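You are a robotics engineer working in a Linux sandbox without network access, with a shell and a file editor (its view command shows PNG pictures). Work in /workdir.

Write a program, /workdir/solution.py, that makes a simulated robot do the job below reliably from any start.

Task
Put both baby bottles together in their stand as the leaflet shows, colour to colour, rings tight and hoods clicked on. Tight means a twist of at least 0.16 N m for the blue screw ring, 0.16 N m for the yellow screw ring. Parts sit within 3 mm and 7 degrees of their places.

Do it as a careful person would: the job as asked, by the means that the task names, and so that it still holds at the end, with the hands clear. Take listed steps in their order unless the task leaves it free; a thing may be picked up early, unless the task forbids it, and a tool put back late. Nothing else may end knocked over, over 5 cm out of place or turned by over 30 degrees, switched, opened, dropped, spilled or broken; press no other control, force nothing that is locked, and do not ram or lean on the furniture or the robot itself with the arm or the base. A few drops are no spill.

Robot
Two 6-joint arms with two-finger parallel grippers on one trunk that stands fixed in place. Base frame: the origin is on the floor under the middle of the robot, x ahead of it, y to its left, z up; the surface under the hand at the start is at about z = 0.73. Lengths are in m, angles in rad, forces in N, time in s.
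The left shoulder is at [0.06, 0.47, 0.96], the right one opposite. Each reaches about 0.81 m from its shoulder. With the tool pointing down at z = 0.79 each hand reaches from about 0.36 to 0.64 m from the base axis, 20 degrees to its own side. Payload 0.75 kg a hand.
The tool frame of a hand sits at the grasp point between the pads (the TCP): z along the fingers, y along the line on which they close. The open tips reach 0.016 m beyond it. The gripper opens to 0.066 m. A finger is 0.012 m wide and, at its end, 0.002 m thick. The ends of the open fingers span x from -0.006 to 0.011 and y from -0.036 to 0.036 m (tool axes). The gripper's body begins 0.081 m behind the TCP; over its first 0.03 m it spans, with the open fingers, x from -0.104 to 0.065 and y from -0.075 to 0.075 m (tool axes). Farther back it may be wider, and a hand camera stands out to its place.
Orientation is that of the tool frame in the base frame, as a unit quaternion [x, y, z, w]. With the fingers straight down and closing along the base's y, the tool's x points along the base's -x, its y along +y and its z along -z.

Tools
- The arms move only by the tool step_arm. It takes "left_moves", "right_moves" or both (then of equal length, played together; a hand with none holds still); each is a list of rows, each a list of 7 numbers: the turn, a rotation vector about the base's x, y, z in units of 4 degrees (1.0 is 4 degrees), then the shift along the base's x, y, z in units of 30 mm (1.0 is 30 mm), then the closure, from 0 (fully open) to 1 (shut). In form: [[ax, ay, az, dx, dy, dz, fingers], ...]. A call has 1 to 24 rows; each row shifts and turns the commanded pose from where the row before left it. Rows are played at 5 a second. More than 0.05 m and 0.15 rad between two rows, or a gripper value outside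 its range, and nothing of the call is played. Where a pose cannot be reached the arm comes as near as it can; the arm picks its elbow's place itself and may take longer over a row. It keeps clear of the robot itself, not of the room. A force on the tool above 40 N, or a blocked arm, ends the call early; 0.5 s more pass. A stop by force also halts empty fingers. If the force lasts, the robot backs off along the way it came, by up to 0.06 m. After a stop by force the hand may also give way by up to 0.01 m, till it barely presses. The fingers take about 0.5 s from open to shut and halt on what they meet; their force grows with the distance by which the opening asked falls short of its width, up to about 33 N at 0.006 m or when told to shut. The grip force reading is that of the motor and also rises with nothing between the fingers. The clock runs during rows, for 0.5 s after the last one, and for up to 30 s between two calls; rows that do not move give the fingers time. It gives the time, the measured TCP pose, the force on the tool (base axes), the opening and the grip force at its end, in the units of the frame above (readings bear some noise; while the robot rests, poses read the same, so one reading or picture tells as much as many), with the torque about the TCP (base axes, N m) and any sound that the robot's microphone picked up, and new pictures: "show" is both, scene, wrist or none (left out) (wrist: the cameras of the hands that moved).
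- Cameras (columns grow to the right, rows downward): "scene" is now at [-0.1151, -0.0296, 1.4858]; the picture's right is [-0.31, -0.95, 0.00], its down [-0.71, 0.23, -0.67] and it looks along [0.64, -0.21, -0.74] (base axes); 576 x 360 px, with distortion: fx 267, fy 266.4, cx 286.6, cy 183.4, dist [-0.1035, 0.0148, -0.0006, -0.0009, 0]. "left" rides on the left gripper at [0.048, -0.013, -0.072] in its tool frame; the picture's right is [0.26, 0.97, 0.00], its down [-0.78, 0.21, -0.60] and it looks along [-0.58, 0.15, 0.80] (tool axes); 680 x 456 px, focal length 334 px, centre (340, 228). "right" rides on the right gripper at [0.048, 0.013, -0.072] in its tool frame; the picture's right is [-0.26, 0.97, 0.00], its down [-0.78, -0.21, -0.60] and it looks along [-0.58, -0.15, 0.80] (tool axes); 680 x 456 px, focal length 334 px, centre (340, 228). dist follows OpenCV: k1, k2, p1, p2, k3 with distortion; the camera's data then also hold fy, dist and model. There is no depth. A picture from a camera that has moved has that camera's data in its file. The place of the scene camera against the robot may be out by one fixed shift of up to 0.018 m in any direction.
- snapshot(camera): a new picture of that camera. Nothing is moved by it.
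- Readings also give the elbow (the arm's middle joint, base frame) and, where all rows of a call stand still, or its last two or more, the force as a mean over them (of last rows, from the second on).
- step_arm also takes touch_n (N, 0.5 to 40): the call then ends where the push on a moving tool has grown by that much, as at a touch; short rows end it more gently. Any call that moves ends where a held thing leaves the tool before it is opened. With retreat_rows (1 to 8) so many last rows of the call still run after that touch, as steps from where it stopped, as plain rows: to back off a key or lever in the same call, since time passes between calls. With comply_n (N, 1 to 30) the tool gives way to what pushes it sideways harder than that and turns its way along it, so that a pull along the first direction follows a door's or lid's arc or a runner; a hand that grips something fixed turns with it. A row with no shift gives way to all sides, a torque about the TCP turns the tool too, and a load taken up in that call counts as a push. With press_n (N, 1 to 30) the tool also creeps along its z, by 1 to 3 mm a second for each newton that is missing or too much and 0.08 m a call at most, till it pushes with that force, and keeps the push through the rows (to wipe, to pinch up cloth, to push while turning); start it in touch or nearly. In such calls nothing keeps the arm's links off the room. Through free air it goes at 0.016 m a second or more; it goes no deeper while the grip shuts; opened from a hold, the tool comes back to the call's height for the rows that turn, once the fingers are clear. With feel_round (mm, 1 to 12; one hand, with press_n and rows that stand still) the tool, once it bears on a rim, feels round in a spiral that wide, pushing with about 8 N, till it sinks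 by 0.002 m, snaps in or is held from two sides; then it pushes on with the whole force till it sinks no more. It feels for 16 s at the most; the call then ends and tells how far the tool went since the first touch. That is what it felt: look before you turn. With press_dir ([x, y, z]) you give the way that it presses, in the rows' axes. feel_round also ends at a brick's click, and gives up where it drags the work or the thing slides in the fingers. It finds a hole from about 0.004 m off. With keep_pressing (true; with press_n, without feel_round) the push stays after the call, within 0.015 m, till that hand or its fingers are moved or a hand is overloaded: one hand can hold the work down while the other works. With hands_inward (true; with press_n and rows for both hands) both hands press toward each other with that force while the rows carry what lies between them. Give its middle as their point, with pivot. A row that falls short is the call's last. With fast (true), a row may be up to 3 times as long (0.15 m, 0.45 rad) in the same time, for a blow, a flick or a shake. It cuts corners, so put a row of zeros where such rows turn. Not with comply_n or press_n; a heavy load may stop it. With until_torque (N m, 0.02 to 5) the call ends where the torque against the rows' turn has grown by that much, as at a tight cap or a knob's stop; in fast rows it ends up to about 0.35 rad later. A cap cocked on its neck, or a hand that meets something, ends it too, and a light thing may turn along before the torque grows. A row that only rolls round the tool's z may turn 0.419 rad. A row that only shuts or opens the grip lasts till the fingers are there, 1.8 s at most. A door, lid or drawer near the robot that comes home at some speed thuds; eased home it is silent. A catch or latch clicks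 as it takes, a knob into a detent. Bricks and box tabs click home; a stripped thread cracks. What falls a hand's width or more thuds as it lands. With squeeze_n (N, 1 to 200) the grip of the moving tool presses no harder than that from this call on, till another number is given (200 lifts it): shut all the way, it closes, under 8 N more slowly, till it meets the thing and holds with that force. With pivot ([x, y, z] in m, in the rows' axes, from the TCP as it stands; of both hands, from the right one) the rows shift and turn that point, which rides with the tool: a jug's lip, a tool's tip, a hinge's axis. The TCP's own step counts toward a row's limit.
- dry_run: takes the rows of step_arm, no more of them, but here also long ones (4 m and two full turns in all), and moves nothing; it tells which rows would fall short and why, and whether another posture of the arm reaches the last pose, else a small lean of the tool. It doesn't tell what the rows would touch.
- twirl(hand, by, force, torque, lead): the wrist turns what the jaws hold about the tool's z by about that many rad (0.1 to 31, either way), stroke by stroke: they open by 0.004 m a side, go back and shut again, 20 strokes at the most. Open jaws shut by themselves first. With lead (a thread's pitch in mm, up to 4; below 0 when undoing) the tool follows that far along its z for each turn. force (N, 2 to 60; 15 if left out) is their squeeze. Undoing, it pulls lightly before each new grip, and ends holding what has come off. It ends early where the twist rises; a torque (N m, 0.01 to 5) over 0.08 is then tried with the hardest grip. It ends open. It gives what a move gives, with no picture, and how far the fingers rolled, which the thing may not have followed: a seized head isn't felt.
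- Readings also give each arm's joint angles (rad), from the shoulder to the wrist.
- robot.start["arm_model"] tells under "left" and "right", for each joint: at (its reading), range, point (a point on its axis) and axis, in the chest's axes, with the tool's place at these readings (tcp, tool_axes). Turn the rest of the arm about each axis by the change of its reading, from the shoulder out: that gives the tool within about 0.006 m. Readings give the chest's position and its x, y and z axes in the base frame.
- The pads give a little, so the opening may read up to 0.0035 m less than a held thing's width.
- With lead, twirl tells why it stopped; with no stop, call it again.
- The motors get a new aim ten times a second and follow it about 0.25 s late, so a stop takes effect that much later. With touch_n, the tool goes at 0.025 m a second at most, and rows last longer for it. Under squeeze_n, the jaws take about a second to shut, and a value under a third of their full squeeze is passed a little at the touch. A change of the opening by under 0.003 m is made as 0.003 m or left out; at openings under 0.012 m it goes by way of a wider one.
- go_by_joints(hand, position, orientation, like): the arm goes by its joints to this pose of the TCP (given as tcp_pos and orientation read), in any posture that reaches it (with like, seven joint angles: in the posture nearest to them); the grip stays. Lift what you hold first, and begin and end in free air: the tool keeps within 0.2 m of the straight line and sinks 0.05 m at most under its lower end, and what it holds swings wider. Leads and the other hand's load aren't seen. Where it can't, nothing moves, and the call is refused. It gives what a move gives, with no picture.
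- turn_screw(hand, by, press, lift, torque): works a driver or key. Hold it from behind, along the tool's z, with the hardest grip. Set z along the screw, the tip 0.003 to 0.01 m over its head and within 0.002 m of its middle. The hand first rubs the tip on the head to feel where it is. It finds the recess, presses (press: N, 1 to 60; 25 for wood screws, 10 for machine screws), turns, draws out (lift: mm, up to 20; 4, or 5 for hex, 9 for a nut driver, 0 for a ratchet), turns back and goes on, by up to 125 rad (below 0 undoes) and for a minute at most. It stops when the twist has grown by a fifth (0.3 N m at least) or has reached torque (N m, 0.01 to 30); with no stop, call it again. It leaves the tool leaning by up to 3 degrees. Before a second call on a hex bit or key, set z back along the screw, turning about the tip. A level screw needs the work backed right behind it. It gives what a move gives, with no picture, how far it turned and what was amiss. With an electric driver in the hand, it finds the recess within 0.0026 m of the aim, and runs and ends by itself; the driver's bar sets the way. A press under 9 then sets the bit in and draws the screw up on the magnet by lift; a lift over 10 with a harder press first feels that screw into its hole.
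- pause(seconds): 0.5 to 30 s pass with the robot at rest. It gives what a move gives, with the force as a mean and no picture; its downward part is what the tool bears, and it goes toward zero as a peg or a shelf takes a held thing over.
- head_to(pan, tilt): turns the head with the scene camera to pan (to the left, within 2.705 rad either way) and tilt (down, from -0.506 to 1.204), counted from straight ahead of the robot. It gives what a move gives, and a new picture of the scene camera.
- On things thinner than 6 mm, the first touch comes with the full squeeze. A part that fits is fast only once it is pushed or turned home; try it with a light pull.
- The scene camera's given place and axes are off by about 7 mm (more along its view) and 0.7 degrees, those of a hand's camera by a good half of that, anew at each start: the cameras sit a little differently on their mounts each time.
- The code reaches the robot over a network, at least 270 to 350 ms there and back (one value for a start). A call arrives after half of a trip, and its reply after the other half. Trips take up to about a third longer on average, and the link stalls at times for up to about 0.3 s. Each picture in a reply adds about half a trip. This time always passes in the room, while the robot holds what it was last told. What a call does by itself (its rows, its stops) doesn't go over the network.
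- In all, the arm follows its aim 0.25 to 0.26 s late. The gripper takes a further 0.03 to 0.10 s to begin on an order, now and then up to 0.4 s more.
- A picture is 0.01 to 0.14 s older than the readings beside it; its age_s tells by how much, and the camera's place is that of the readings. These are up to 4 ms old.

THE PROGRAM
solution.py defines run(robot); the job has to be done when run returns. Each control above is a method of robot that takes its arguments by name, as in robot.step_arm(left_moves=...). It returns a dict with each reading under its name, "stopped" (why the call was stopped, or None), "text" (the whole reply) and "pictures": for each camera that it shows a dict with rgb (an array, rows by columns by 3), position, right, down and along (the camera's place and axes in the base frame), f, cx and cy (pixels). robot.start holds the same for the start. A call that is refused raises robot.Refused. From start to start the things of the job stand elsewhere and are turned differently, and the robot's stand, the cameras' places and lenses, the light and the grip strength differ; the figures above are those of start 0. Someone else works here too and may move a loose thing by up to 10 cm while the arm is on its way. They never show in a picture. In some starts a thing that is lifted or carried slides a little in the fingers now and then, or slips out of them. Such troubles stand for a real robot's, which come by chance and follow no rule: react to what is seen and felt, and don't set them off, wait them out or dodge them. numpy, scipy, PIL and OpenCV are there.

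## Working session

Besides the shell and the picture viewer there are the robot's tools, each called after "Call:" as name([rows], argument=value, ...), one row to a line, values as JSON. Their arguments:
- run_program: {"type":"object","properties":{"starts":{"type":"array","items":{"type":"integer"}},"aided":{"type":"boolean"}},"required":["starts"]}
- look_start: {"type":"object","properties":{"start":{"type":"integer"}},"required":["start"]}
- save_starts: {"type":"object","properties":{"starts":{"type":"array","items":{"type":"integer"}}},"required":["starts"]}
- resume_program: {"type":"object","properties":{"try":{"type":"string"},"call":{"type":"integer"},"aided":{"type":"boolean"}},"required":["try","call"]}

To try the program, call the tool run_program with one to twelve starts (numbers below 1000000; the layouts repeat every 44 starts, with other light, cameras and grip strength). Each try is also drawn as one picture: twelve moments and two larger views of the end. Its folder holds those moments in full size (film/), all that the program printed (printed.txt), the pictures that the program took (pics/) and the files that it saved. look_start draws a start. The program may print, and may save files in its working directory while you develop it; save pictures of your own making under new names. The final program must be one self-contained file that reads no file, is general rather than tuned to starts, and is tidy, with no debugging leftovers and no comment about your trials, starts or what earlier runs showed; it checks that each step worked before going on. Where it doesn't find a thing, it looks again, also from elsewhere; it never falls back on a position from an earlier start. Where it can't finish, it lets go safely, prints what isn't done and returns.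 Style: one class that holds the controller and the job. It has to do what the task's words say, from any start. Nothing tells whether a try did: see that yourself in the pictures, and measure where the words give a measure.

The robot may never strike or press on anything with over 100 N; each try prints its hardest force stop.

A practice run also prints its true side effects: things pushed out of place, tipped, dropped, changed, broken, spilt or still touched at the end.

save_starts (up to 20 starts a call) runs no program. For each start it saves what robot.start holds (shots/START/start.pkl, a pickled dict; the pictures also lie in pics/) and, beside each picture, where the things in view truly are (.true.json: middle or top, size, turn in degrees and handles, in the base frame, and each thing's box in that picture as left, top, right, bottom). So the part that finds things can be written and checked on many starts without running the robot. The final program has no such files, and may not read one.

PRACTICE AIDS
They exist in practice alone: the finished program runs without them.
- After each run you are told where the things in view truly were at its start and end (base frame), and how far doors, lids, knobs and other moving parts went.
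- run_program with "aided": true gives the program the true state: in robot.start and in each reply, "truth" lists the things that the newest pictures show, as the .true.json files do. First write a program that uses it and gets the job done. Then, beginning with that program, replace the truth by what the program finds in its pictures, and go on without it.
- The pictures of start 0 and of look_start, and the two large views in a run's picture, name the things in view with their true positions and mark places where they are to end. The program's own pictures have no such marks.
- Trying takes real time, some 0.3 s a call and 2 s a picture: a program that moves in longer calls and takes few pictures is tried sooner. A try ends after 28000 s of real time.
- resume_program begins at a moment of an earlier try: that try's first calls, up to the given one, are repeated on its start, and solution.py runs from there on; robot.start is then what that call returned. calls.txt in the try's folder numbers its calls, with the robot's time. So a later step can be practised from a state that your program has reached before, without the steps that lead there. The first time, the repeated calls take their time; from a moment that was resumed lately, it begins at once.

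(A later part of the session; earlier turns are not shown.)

```bash
cd /workdir; grep -v settle runs/050_start28/notes.txt | cut -c1-190 | sed 's/bottle/b/; s/stand.*(\[\(.*\)(\[/ R[\1 T[/'
```

```text
0.0462
back
0.90 P0 Fz 3.6 T -0.09 TL 0.14 z 884.6 z 0.849 rel 28 b -90.0 [0.448, -0.008, 0.805]  R[0.448, -0.008, 0.86], 1)  T[0.448, -0.008, 0.879], -18.0, 1)
1.00 P0 Fz 3.9 T -0.12 TL 0.08 z 884.7 z 0.849 rel 34 b -90.0 [0.448, -0.008, 0.804]  R[0.448, -0.008, 0.86], 1)  T[0.448, -0.008, 0.879], -18.0, 1)
1.10 P0 Fz 2.3 T -0.39 TL 0.26 z 884.3 z 0.849 rel 39 b -90.0 [0.448, -0.008, 0.804]  R[0.448, -0.009, 0.86], 1)  T[0.448, -0.009, 0.879], -18.0, 1)
1.20 P0 Fz 1.2 T -0.11 TL 0.13 z 884.2 z 0.849 rel 45 b -90.0 [0.448, -0.008, 0.804]  R[0.448, -0.009, 0.86], 1)  T[0.448, -0.009, 0.879], -18.0, 1)
1.30 P0 Fz 3.2 T -0.15 TL 0.11 z 884.2 z 0.849 rel 51 b -90.0 [0.448, -0.008, 0.804]  R[0.448, -0.008, 0.86], 1)  T[0.448, -0.009, 0.879], -18.0, 1)
1.40 P0 Fz 3.3 T -0.15 TL 0.13 z 884.3 z 0.849 rel 57 b -90.0 [0.448, -0.008, 0.804]  R[0.448, -0.008, 0.86], 1)  T[0.448, -0.009, 0.879], -18.0, 1)
1.50 P0 Fz 3.0 T -0.12 TL 0.1 z 884.4 z 0.849 rel 62 b -90.0 [0.448, -0.008, 0.804]  R[0.448, -0.008, 0.86], 1)  T[0.448, -0.009, 0.879], -18.0, 1)
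1.60 P0 Fz 2.3 T -0.14 TL 0.11 z 884.3 z 0.849 rel 68 b -90.0 [0.448, -0.008, 0.804]  R[0.448, -0.008, 0.86], 1)  T[0.448, -0.009, 0.879], -18.0, 1)
forward
1.55 P0 Fz 7.3 T 0.12 TL -0.1 z 884.5 z 0.849 rel 66 b -90.0 [0.449, -0.007, 0.804]  R[0.449, -0.007, 0.86], 1)  T[0.449, -0.008, 0.879], -18.0, 1)
1.50 P0 Fz 6.7 T 0.14 TL -0.07 z 884.4 z 0.849 rel 63 b -90.0 [0.449, -0.007, 0.804]  R[0.45, -0.007, 0.86], 1)  T[0.449, -0.007, 0.879], -18.0, 1)
1.45 P0 Fz 7.3 T 0.16 TL -0.09 z 884.3 z 0.849 rel 60 b -90.0 [0.449, -0.007, 0.804]  R[0.45, -0.007, 0.86], 1)  T[0.45, -0.007, 0.879], -18.0, 1)
1.40 P0 Fz 7.4 T 0.17 TL -0.1 z 884.2 z 0.849 rel 58 b -90.0 [0.45, -0.006, 0.804]  R[0.45, -0.007, 0.86], 0)  T[0.45, -0.007, 0.879], -18.0, 0)
1.35 P0 Fz 7.4 T 0.12 TL 0.06 z 884.1 z 0.849 rel 54 b -90.0 [0.45, -0.006, 0.804]  R[0.45, -0.006, 0.86], 0)  T[0.45, -0.007, 0.879], -18.0, 0)
1.30 P0 Fz 5.9 T 0.11 TL -0.06 z 884.0 z 0.849 rel 52 b -90.0 [0.45, -0.006, 0.804]  R[0.45, -0.006, 0.86], 0)  T[0.45, -0.006, 0.879], -18.0, 0)
1.25 P0 Fz 6.1 T 0.08 TL -0.05 z 884.1 z 0.849 rel 49 b -90.0 [0.45, -0.006, 0.804]  R[0.45, -0.006, 0.86], 0)  T[0.45, -0.006, 0.879], -18.0, 0)
1.20 P0 Fz 7.9 T 0.11 TL -0.04 z 884.0 z 0.849 rel 46 b -90.0 [0.45, -0.006, 0.804]  R[0.45, -0.006, 0.86], 0)  T[0.45, -0.006, 0.879], -18.0, 0)
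1.15 P0 Fz 6.9 T 0.4 TL -0.09 z 884.0 z 0.849 rel 43 b -90.0 [0.45, -0.006, 0.804]  R[0.45, -0.006, 0.86], 0)  T[0.45, -0.006, 0.879], -18.0, 0)
1.10 P0 Fz 5.4 T 0.37 TL -0.15 z 883.9 z 0.849 rel 40 b -90.0 [0.45, -0.006, 0.804]  R[0.45, -0.006, 0.859], 0)  T[0.45, -0.006, 0.878], -18.0, 0)
1.05 P0 Fz 7.4 T 0.39 TL -0.18 z 884.0 z 0.849 rel 38 b -90.0 [0.45, -0.006, 0.804]  R[0.45, -0.006, 0.859], 0)  T[0.45, -0.006, 0.878], -18.0, 0)
1.00 P0 Fz 2.7 T 0.1 TL -0.12 z 883.9 z 0.849 rel 35 b -90.0 [0.45, -0.006, 0.804]  R[0.45, -0.006, 0.859], 0)  T[0.45, -0.006, 0.878], -18.0, 0)
0.95 P0 Fz 7.2 T 0.08 TL -0.13 z 883.9 z 0.849 rel 32 b -90.0 [0.45, -0.006, 0.804]  R[0.45, -0.006, 0.859], 0)  T[0.45, -0.006, 0.878], -18.0, 0)
0.90 P0 Fz 6.4 T 0.13 TL -0.12 z 883.9 z 0.849 rel 29 b -90.0 [0.45, -0.006, 0.804]  R[0.45, -0.006, 0.859], 0)  T[0.45, -0.006, 0.878], -18.0, 0)
0.85 P0 Fz 3.6 T 0.12 TL -0.06 z 883.9 z 0.849 rel 26 b -90.0 [0.45, -0.006, 0.804]  R[0.45, -0.006, 0.859], 0)  T[0.45, -0.006, 0.878], -18.0, 0)
0.80 P0 Fz 4.5 T 0.1 TL -0.05 z 883.9 z 0.849 rel 23 b -90.0 [0.45, -0.006, 0.804]  R[0.45, -0.006, 0.859], 0)  T[0.45, -0.006, 0.879], -18.0, 0)
0.75 P0 Fz 4.1 T 0.76 TL -0.48 z 883.8 z 0.849 rel 22 b -90.0 [0.45, -0.006, 0.804]  R[0.449, -0.006, 0.859], 0)  T[0.449, -0.006, 0.878], -18.0, 0)
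0.70 P0 Fz 3.6 T 0.87 TL -0.61 z 883.8 z 0.849 rel 23 b -91.0 [0.449, -0.007, 0.804]  R[0.449, -0.006, 0.859], 0)  T[0.448, -0.007, 0.878], -18.0, 0)
back
0.80 P0 Fz 5.4 T -0.15 TL -0.04 z 883.8 z 0.849 rel 26 b -90.0 [0.449, -0.007, 0.804]  R[0.449, -0.007, 0.859], 0)  T[0.449, -0.007, 0.878], -18.0, 0)
0.90 P0 Fz 6.2 T -0.08 TL -0.06 z 883.8 z 0.849 rel 32 b -90.0 [0.45, -0.006, 0.804]  R[0.45, -0.006, 0.859], 0)  T[0.449, -0.006, 0.878], -18.0, 0)
1.00 P0 Fz 1.7 T -0.35 TL 0.14 z 884.0 z 0.849 rel 37 b -90.0 [0.449, -0.007, 0.804]  R[0.449, -0.007, 0.86], 0)  T[0.449, -0.007, 0.879], -18.0, 0)
1.10 P0 Fz 2.5 T -0.08 TL 0.01 z 884.0 z 0.849 rel 43 b -90.0 [0.448, -0.007, 0.804]  R[0.449, -0.008, 0.86], 0)  T[0.448, -0.008, 0.879], -18.0, 0)
1.20 P0 Fz 1.5 T -0.11 TL 0.09 z 884.1 z 0.849 rel 50 b -91.0 [0.448, -0.008, 0.804]  R[0.448, -0.008, 0.86], 0)  T[0.448, -0.008, 0.879], -18.0, 0)
1.30 P0 Fz 2.4 T -0.15 TL -0.01 z 884.0 z 0.849 rel 55 b -91.0 [0.448, -0.008, 0.804]  R[0.448, -0.008, 0.86], 0)  T[0.448, -0.008, 0.879], -18.0, 0)
1.40 P0 Fz 2.5 T -0.21 TL 0.08 z 884.1 z 0.849 rel 61 b -91.0 [0.448, -0.008, 0.804]  R[0.448, -0.008, 0.86], 0)  T[0.448, -0.008, 0.879], -18.0, 0)
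1.50 P0 Fz 2.3 T -0.15 TL 0.08 z 884.1 z 0.849 rel 67 b -91.0 [0.448, -0.008, 0.804]  R[0.448, -0.008, 0.86], 0)  T[0.448, -0.008, 0.879], -18.0, 0)
1.60 P0 Fz 1.9 T -0.12 TL 0.07 z 884.2 z 0.849 rel 72 b -91.0 [0.448, -0.008, 0.804]  R[0.448, -0.008, 0.86], 0)  T[0.448, -0.008, 0.879], -18.0, 0)
forward
1.55 P0 Fz 6.6 T 0.14 TL -0.07 z 884.0 z 0.849 rel 69 b -90.0 [0.449, -0.007, 0.804]  R[0.45, -0.007, 0.86], 0)  T[0.449, -0.007, 0.879], -18.0, 0)
1.50 P0 Fz 6.7 T 0.12 TL -0.11 z 884.0 z 0.849 rel 66 b -90.0 [0.449, -0.007, 0.804]  R[0.45, -0.007, 0.86], 0)  T[0.45, -0.007, 0.879], -18.0, 0)
1.45 P0 Fz 6.7 T 0.12 TL -0.04 z 883.9 z 0.849 rel 64 b -90.0 [0.45, -0.007, 0.804]  R[0.45, -0.007, 0.86], 0)  T[0.45, -0.007, 0.879], -18.0, 0)
1.40 P0 Fz 7.6 T 0.16 TL -0.06 z 883.9 z 0.849 rel 61 b -90.0 [0.45, -0.007, 0.804]  R[0.45, -0.007, 0.86], 1)  T[0.45, -0.007, 0.879], -18.0, 0)
1.35 P0 Fz 7.1 T 0.23 TL -0.1 z 883.9 z 0.849 rel 58 b -90.0 [0.45, -0.006, 0.804]  R[0.45, -0.007, 0.86], 1)  T[0.45, -0.007, 0.879], -18.0, 0)
1.30 P0 Fz 6.1 T 0.12 TL -0.02 z 884.1 z 0.849 rel 55 b -90.0 [0.45, -0.006, 0.804]  R[0.45, -0.007, 0.86], 0)  T[0.45, -0.007, 0.879], -18.0, 0)
1.25 P0 Fz 5.8 T 0.07 TL -0.03 z 884.1 z 0.849 rel 52 b -90.0 [0.45, -0.006, 0.804]  R[0.45, -0.007, 0.86], 0)  T[0.45, -0.007, 0.879], -18.0, 0)
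1.20 P0 Fz 6.9 T 0.14 TL -0.08 z 884.0 z 0.849 rel 49 b -90.0 [0.45, -0.006, 0.804]  R[0.45, -0.007, 0.86], 0)  T[0.45, -0.007, 0.879], -18.0, 0)
1.15 P0 Fz 6.2 T 0.1 TL -0.08 z 884.0 z 0.849 rel 46 b -90.0 [0.45, -0.006, 0.804]  R[0.45, -0.007, 0.86], 0)  T[0.45, -0.007, 0.879], -18.0, 0)
1.10 P0 Fz 6.0 T 0.36 TL -0.11 z 883.7 z 0.849 rel 44 b -90.0 [0.45, -0.006, 0.804]  R[0.45, -0.006, 0.86], 0)  T[0.45, -0.006, 0.879], -18.0, 0)
1.05 P0 Fz 6.7 T 0.1 TL -0.13 z 883.7 z 0.849 rel 41 b -90.0 [0.45, -0.006, 0.804]  R[0.45, -0.006, 0.86], 0)  T[0.45, -0.006, 0.879], -18.0, 0)
1.00 P0 Fz 6.3 T 0.41 TL -0.18 z 883.6 z 0.849 rel 38 b -90.0 [0.45, -0.006, 0.804]  R[0.45, -0.006, 0.859], 0)  T[0.45, -0.006, 0.878], -18.0, 0)
0.95 P0 Fz 6.2 T 0.11 TL -0.04 z 883.7 z 0.849 rel 35 b -90.0 [0.45, -0.006, 0.804]  R[0.45, -0.006, 0.859], 0)  T[0.45, -0.006, 0.878], -18.0, 0)
0.90 P0 Fz 7.3 T 0.09 TL -0.1 z 883.5 z 0.849 rel 32 b -90.0 [0.45, -0.006, 0.804]  R[0.45, -0.006, 0.859], 0)  T[0.45, -0.006, 0.878], -18.0, 0)
0.85 P0 Fz 6.7 T 0.08 TL -0.13 z 883.5 z 0.849 rel 29 b -90.0 [0.45, -0.006, 0.804]  R[0.45, -0.006, 0.859], 0)  T[0.45, -0.006, 0.878], -18.0, 0)
0.80 P0 Fz 5.2 T 0.12 TL -0.18 z 883.6 z 0.849 rel 27 b -90.0 [0.45, -0.006, 0.804]  R[0.45, -0.006, 0.859], 0)  T[0.45, -0.007, 0.879], -18.0, 0)
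0.75 P0 Fz 3.7 T 0.12 TL -0.06 z 883.7 z 0.849 rel 23 b -90.0 [0.45, -0.007, 0.804]  R[0.45, -0.007, 0.859], 0)  T[0.45, -0.007, 0.879], -18.0, 0)
0.70 P0 Fz 4.2 T 0.83 TL -0.59 z 883.7 z 0.849 rel 23 b -91.0 [0.449, -0.007, 0.804]  R[0.449, -0.007, 0.859], 0)  T[0.448, -0.007, 0.878], -18.0, 0)
0.65 P0 Fz 2.7 T 1.0 TL -0.77 z 883.4 z 0.849 rel 22 b -91.0 [0.448, -0.007, 0.804]  R[0.448, -0.007, 0.859], 0)  T[0.448, -0.007, 0.878], -19.0, 0)
back
0.75 P20 Fz 26.2 T -0.08 TL -0.06 z 882.4 z 0.848 rel 24 b -91.0 [0.448, -0.007, 0.804]  R[0.448, -0.008, 0.859], 0)  T[0.447, -0.008, 0.878], -19.0, 0)
0.85 P20 Fz 23.8 T -0.12 TL -0.05 z 882.4 z 0.848 rel 30 b -91.0 [0.448, -0.007, 0.804]  R[0.448, -0.008, 0.859], 0)  T[0.447, -0.008, 0.878], -19.0, 0)
0.95 P20 Fz 23.1 T -0.08 TL 0.01 z 882.3 z 0.849 rel 35 b -91.0 [0.448, -0.007, 0.804]  R[0.447, -0.008, 0.859], 0)  T[0.447, -0.008, 0.878], -19.0, 0)
1.05 P20 Fz 22.0 T -0.42 TL 0.15 z 882.5 z 0.848 rel 40 b -91.0 [0.447, -0.008, 0.804]  R[0.447, -0.008, 0.859], 0)  T[0.447, -0.008, 0.878], -19.0, 0)
1.15 P20 Fz 21.4 T -0.18 TL -0.06 z 882.5 z 0.849 rel 47 b -91.0 [0.447, -0.008, 0.804]  R[0.447, -0.008, 0.859], 1)  T[0.447, -0.009, 0.878], -19.0, 1)
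1.25 P20 Fz 21.2 T -0.17 TL -0.04 z 882.5 z 0.849 rel 53 b -91.0 [0.447, -0.008, 0.804]  R[0.447, -0.009, 0.86], 1)  T[0.446, -0.009, 0.878], -19.0, 1)
1.35 P20 Fz 24.4 T -0.17 TL -0.02 z 882.5 z 0.849 rel 58 b -91.0 [0.447, -0.008, 0.804]  R[0.447, -0.009, 0.86], 1)  T[0.447, -0.009, 0.878], -19.0, 1)
1.45 P20 Fz 21.8 T -0.19 TL 0.04 z 882.6 z 0.849 rel 64 b -91.0 [0.447, -0.008, 0.804]  R[0.447, -0.009, 0.86], 1)  T[0.446, -0.009, 0.878], -19.0, 1)
1.55 P20 Fz 23.7 T -0.16 TL 0.0 z 882.7 z 0.849 rel 70 b -91.0 [0.447, -0.008, 0.804]  R[0.447, -0.009, 0.86], 1)  T[0.446, -0.009, 0.878], -19.0, 1)
1.65 P20 Fz 23.3 T -0.18 TL -0.03 z 882.7 z 0.849 rel 75 b -91.0 [0.447, -0.008, 0.804]  R[0.447, -0.009, 0.86], 1)  T[0.446, -0.009, 0.878], -19.0, 1)
forward
1.60 P20 Fz 26.9 T 0.13 TL -0.22 z 882.6 z 0.849 rel 73 b -91.0 [0.447, -0.008, 0.804]  R[0.447, -0.009, 0.86], 1)  T[0.447, -0.009, 0.878], -19.0, 1)
1.55 P20 Fz 26.5 T 0.12 TL -0.11 z 882.5 z 0.849 rel 71 b -91.0 [0.447, -0.008, 0.804]  R[0.447, -0.009, 0.86], 1)  T[0.447, -0.009, 0.878], -19.0, 1)
1.50 P20 Fz 26.9 T 0.15 TL -0.04 z 882.4 z 0.849 rel 68 b -91.0 [0.447, -0.008, 0.804]  R[0.447, -0.009, 0.86], 1)  T[0.447, -0.009, 0.878], -19.0, 1)
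1.45 P20 Fz 27.0 T 0.11 TL -0.02 z 882.4 z 0.849 rel 65 b -91.0 [0.447, -0.008, 0.804]  R[0.447, -0.009, 0.859], 0)  T[0.447, -0.009, 0.878], -19.0, 0)
1.40 P20 Fz 26.2 T 0.11 TL -0.12 z 882.3 z 0.849 rel 62 b -91.0 [0.447, -0.008, 0.804]  R[0.447, -0.009, 0.859], 1)  T[0.447, -0.009, 0.878], -19.0, 0)
1.35 P20 Fz 26.0 T 0.19 TL -0.1 z 882.3 z 0.849 rel 59 b -91.0 [0.447, -0.008, 0.804]  R[0.447, -0.009, 0.859], 1)  T[0.447, -0.009, 0.878], -19.0, 0)
1.30 P20 Fz 26.7 T 0.12 TL -0.06 z 882.3 z 0.849 rel 56 b -91.0 [0.447, -0.008, 0.804]  R[0.447, -0.009, 0.859], 0)  T[0.447, -0.009, 0.878], -19.0, 0)
1.25 P20 Fz 26.3 T 0.27 TL -0.12 z 882.2 z 0.849 rel 53 b -91.0 [0.447, -0.008, 0.804]  R[0.447, -0.009, 0.859], 0)  T[0.447, -0.009, 0.878], -19.0, 0)
1.20 P20 Fz 26.3 T 0.15 TL -0.06 z 882.5 z 0.849 rel 50 b -91.0 [0.447, -0.008, 0.804]  R[0.447, -0.009, 0.859], 0)  T[0.447, -0.009, 0.878], -19.0, 0)
1.15 P20 Fz 27.0 T 0.13 TL -0.07 z 882.4 z 0.849 rel 47 b -91.0 [0.447, -0.008, 0.804]  R[0.447, -0.009, 0.859], 0)  T[0.447, -0.009, 0.878], -19.0, 0)
1.10 P20 Fz 26.8 T 0.17 TL 0.02 z 882.3 z 0.848 rel 44 b -91.0 [0.447, -0.008, 0.804]  R[0.447, -0.008, 0.859], 0)  T[0.447, -0.009, 0.878], -19.0, 0)
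1.05 P20 Fz 26.3 T 0.14 TL -0.17 z 882.4 z 0.848 rel 42 b -91.0 [0.447, -0.008, 0.804]  R[0.447, -0.009, 0.859], 1)  T[0.447, -0.009, 0.878], -19.0, 0)
1.00 P20 Fz 25.9 T 0.37 TL -0.21 z 882.4 z 0.848 rel 39 b -91.0 [0.447, -0.008, 0.804]  R[0.447, -0.009, 0.859], 0)  T[0.447, -0.009, 0.878], -19.0, 0)
0.95 P20 Fz 26.0 T 0.4 TL -0.24 z 882.3 z 0.848 rel 36 b -91.0 [0.447, -0.008, 0.804]  R[0.447, -0.009, 0.859], 1)  T[0.447, -0.009, 0.878], -19.0, 0)
0.90 P20 Fz 25.1 T 0.14 TL -0.1 z 882.3 z 0.848 rel 33 b -91.0 [0.447, -0.008, 0.804]  R[0.447, -0.009, 0.859], 0)  T[0.447, -0.009, 0.878], -19.0, 0)
0.85 P20 Fz 26.3 T 0.11 TL -0.13 z 882.2 z 0.848 rel 30 b -91.0 [0.447, -0.008, 0.804]  R[0.447, -0.009, 0.859], 1)  T[0.447, -0.009, 0.878], -19.0, 1)
0.80 P20 Fz 26.8 T 0.15 TL -0.1 z 882.2 z 0.848 rel 27 b -91.0 [0.447, -0.008, 0.804]  R[0.447, -0.009, 0.859], 1)  T[0.447, -0.009, 0.878], -19.0, 1)
0.75 P20 Fz 22.4 T 0.13 TL -0.07 z 882.1 z 0.848 rel 24 b -91.0 [0.447, -0.008, 0.804]  R[0.447, -0.009, 0.859], 1)  T[0.446, -0.009, 0.878], -19.0, 1)
0.70 P20 Fz 23.8 T 0.76 TL -0.52 z 882.0 z 0.848 rel 22 b -91.0 [0.447, -0.008, 0.804]  R[0.446, -0.009, 0.859], 1)  T[0.446, -0.009, 0.878], -19.0, 1)
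0.65 P20 Fz 23.2 T 1.04 TL -0.77 z 882.3 z 0.848 rel 23 b -92.0 [0.446, -0.008, 0.804]  R[0.446, -0.009, 0.859], 1)  T[0.445, -0.009, 0.878], -19.0, 1)
back
0.75 P0 Fz 3.0 T -0.09 TL 0.02 z 882.5 z 0.849 rel 26 b -91.0 [0.448, -0.008, 0.804]  R[0.448, -0.008, 0.86], 0)  T[0.448, -0.008, 0.879], -19.0, 0)
0.85 P0 Fz 3.8 T -0.12 TL 0.01 z 882.6 z 0.849 rel 31 b -91.0 [0.448, -0.007, 0.804]  R[0.448, -0.008, 0.86], 0)  T[0.448, -0.008, 0.879], -19.0, 0)
0.95 P0 Fz 1.7 T -0.39 TL 0.15 z 882.7 z 0.849 rel 37 b -91.0 [0.449, -0.007, 0.804]  R[0.449, -0.008, 0.86], 1)  T[0.448, -0.008, 0.879], -19.0, 1)
1.05 P0 Fz 1.6 T -0.09 TL 0.08 z 882.6 z 0.849 rel 43 b -91.0 [0.448, -0.007, 0.804]  R[0.449, -0.008, 0.86], 1)  T[0.448, -0.008, 0.879], -19.0, 1)
1.15 P0 Fz 2.1 T -0.12 TL 0.09 z 882.7 z 0.849 rel 48 b -91.0 [0.448, -0.007, 0.804]  R[0.448, -0.008, 0.86], 1)  T[0.448, -0.008, 0.879], -19.0, 1)
1.25 P0 Fz 2.6 T -0.13 TL 0.03 z 883.1 z 0.849 rel 54 b -91.0 [0.448, -0.008, 0.804]  R[0.448, -0.008, 0.86], 1)  T[0.448, -0.009, 0.879], -19.0, 1)
1.35 P0 Fz 2.6 T -0.14 TL 0.04 z 883.1 z 0.849 rel 60 b -91.0 [0.448, -0.007, 0.804]  R[0.448, -0.008, 0.86], 1)  T[0.448, -0.009, 0.879], -19.0, 1)
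1.45 P0 Fz 2.6 T -0.13 TL -0.01 z 883.0 z 0.849 rel 65 b -91.0 [0.448, -0.007, 0.804]  R[0.448, -0.008, 0.86], 1)  T[0.448, -0.008, 0.879], -19.0, 1)
1.55 P0 Fz 1.7 T -0.13 TL 0.08 z 883.0 z 0.849 rel 71 b -91.0 [0.448, -0.007, 0.804]  R[0.449, -0.008, 0.86], 1)  T[0.448, -0.008, 0.879], -19.0, 1)
1.65 P0 Fz 1.2 T -0.16 TL 0.12 z 883.1 z 0.849 rel 77 b -91.0 [0.448, -0.007, 0.804]  R[0.448, -0.008, 0.86], 1)  T[0.448, -0.009, 0.879], -19.0, 1)
forward
1.60 P0 Fz 7.5 T 0.18 TL -0.13 z 883.0 z 0.849 rel 75 b -91.0 [0.449, -0.007, 0.804]  R[0.449, -0.008, 0.86], 1)  T[0.449, -0.008, 0.879], -19.0, 1)
1.55 P0 Fz 6.4 T 0.22 TL -0.08 z 883.0 z 0.849 rel 72 b -91.0 [0.449, -0.006, 0.804]  R[0.45, -0.007, 0.86], 1)  T[0.449, -0.008, 0.879], -19.0, 1)
1.50 P0 Fz 6.6 T 0.14 TL -0.08 z 882.9 z 0.849 rel 69 b -91.0 [0.45, -0.006, 0.804]  R[0.45, -0.007, 0.86], 1)  T[0.45, -0.007, 0.879], -19.0, 1)
1.45 P0 Fz 6.0 T 0.14 TL -0.04 z 882.9 z 0.849 rel 66 b -91.0 [0.45, -0.006, 0.804]  R[0.45, -0.007, 0.86], 1)  T[0.45, -0.007, 0.879], -19.0, 1)
1.40 P0 Fz 6.5 T 0.12 TL -0.07 z 882.9 z 0.849 rel 63 b -91.0 [0.45, -0.006, 0.804]  R[0.45, -0.006, 0.86], 1)  T[0.45, -0.007, 0.879], -19.0, 1)
1.35 P0 Fz 6.3 T 0.19 TL 0.02 z 882.8 z 0.849 rel 60 b -91.0 [0.45, -0.006, 0.804]  R[0.45, -0.006, 0.86], 1)  T[0.45, -0.007, 0.879], -19.0, 1)
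1.30 P0 Fz 6.7 T 0.22 TL -0.13 z 882.6 z 0.849 rel 58 b -91.0 [0.45, -0.006, 0.804]  R[0.45, -0.006, 0.86], 1)  T[0.45, -0.007, 0.879], -19.0, 1)
1.25 P0 Fz 5.2 T 0.12 TL -0.08 z 882.7 z 0.849 rel 55 b -91.0 [0.45, -0.006, 0.804]  R[0.45, -0.006, 0.86], 1)  T[0.45, -0.007, 0.879], -19.0, 1)
1.20 P0 Fz 6.4 T 0.17 TL -0.12 z 882.7 z 0.849 rel 52 b -91.0 [0.45, -0.006, 0.804]  R[0.45, -0.006, 0.86], 1)  T[0.45, -0.007, 0.879], -19.0, 1)
1.15 P0 Fz 4.3 T 0.14 TL -0.03 z 882.6 z 0.849 rel 49 b -91.0 [0.45, -0.006, 0.804]  R[0.45, -0.006, 0.86], 1)  T[0.45, -0.006, 0.879], -19.0, 1)
1.10 P0 Fz 5.8 T 0.15 TL -0.1 z 882.6 z 0.849 rel 46 b -91.0 [0.45, -0.006, 0.804]  R[0.45, -0.006, 0.86], 1)  T[0.45, -0.006, 0.879], -19.0, 1)
1.05 P0 Fz 6.9 T 0.1 TL -0.03 z 882.4 z 0.849 rel 43 b -91.0 [0.45, -0.006, 0.804]  R[0.45, -0.006, 0.86], 1)  T[0.45, -0.006, 0.879], -19.0, 1)
1.00 P0 Fz 5.3 T 0.32 TL -0.11 z 882.4 z 0.849 rel 40 b -91.0 [0.45, -0.006, 0.804]  R[0.45, -0.006, 0.86], 1)  T[0.45, -0.006, 0.879], -19.0, 1)
0.95 P0 Fz 7.0 T 0.39 TL -0.21 z 882.4 z 0.849 rel 38 b -91.0 [0.45, -0.006, 0.804]  R[0.45, -0.006, 0.86], 1)  T[0.45, -0.006, 0.879], -19.0, 1)
0.90 P0 Fz 5.1 T 0.1 TL -0.13 z 882.4 z 0.849 rel 34 b -91.0 [0.45, -0.006, 0.804]  R[0.45, -0.006, 0.86], 1)  T[0.45, -0.006, 0.879], -19.0, 1)
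0.85 P0 Fz 3.5 T 0.1 TL -0.06 z 882.5 z 0.849 rel 32 b -91.0 [0.45, -0.006, 0.804]  R[0.45, -0.006, 0.86], 1)  T[0.45, -0.006, 0.879], -19.0, 1)
0.80 P0 Fz 4.0 T 0.15 TL -0.08 z 882.5 z 0.849 rel 29 b -91.0 [0.45, -0.006, 0.804]  R[0.45, -0.006, 0.86], 1)  T[0.45, -0.006, 0.879], -19.0, 1)
0.75 P0 Fz 4.9 T 0.13 TL -0.1 z 882.5 z 0.849 rel 26 b -91.0 [0.45, -0.006, 0.804]  R[0.45, -0.006, 0.86], 1)  T[0.45, -0.007, 0.879], -19.0, 1)
0.70 P0 Fz 3.5 T 0.12 TL -0.12 z 882.5 z 0.849 rel 23 b -91.0 [0.45, -0.006, 0.804]  R[0.45, -0.007, 0.86], 1)  T[0.45, -0.007, 0.879], -19.0, 1)
0.65 P0 Fz 3.3 T 0.98 TL -0.71 z 882.5 z 0.849 rel 22 b -91.0 [0.449, -0.006, 0.804]  R[0.449, -0.006, 0.86], 0)  T[0.448, -0.006, 0.879], -19.0, 0)
0.60 P0 Fz 2.2 T 0.91 TL -0.74 z 882.8 z 0.849 rel 23 b -92.0 [0.449, -0.006, 0.804]  R[0.448, -0.006, 0.86], 0)  T[0.448, -0.006, 0.879], -19.0, 0)
```

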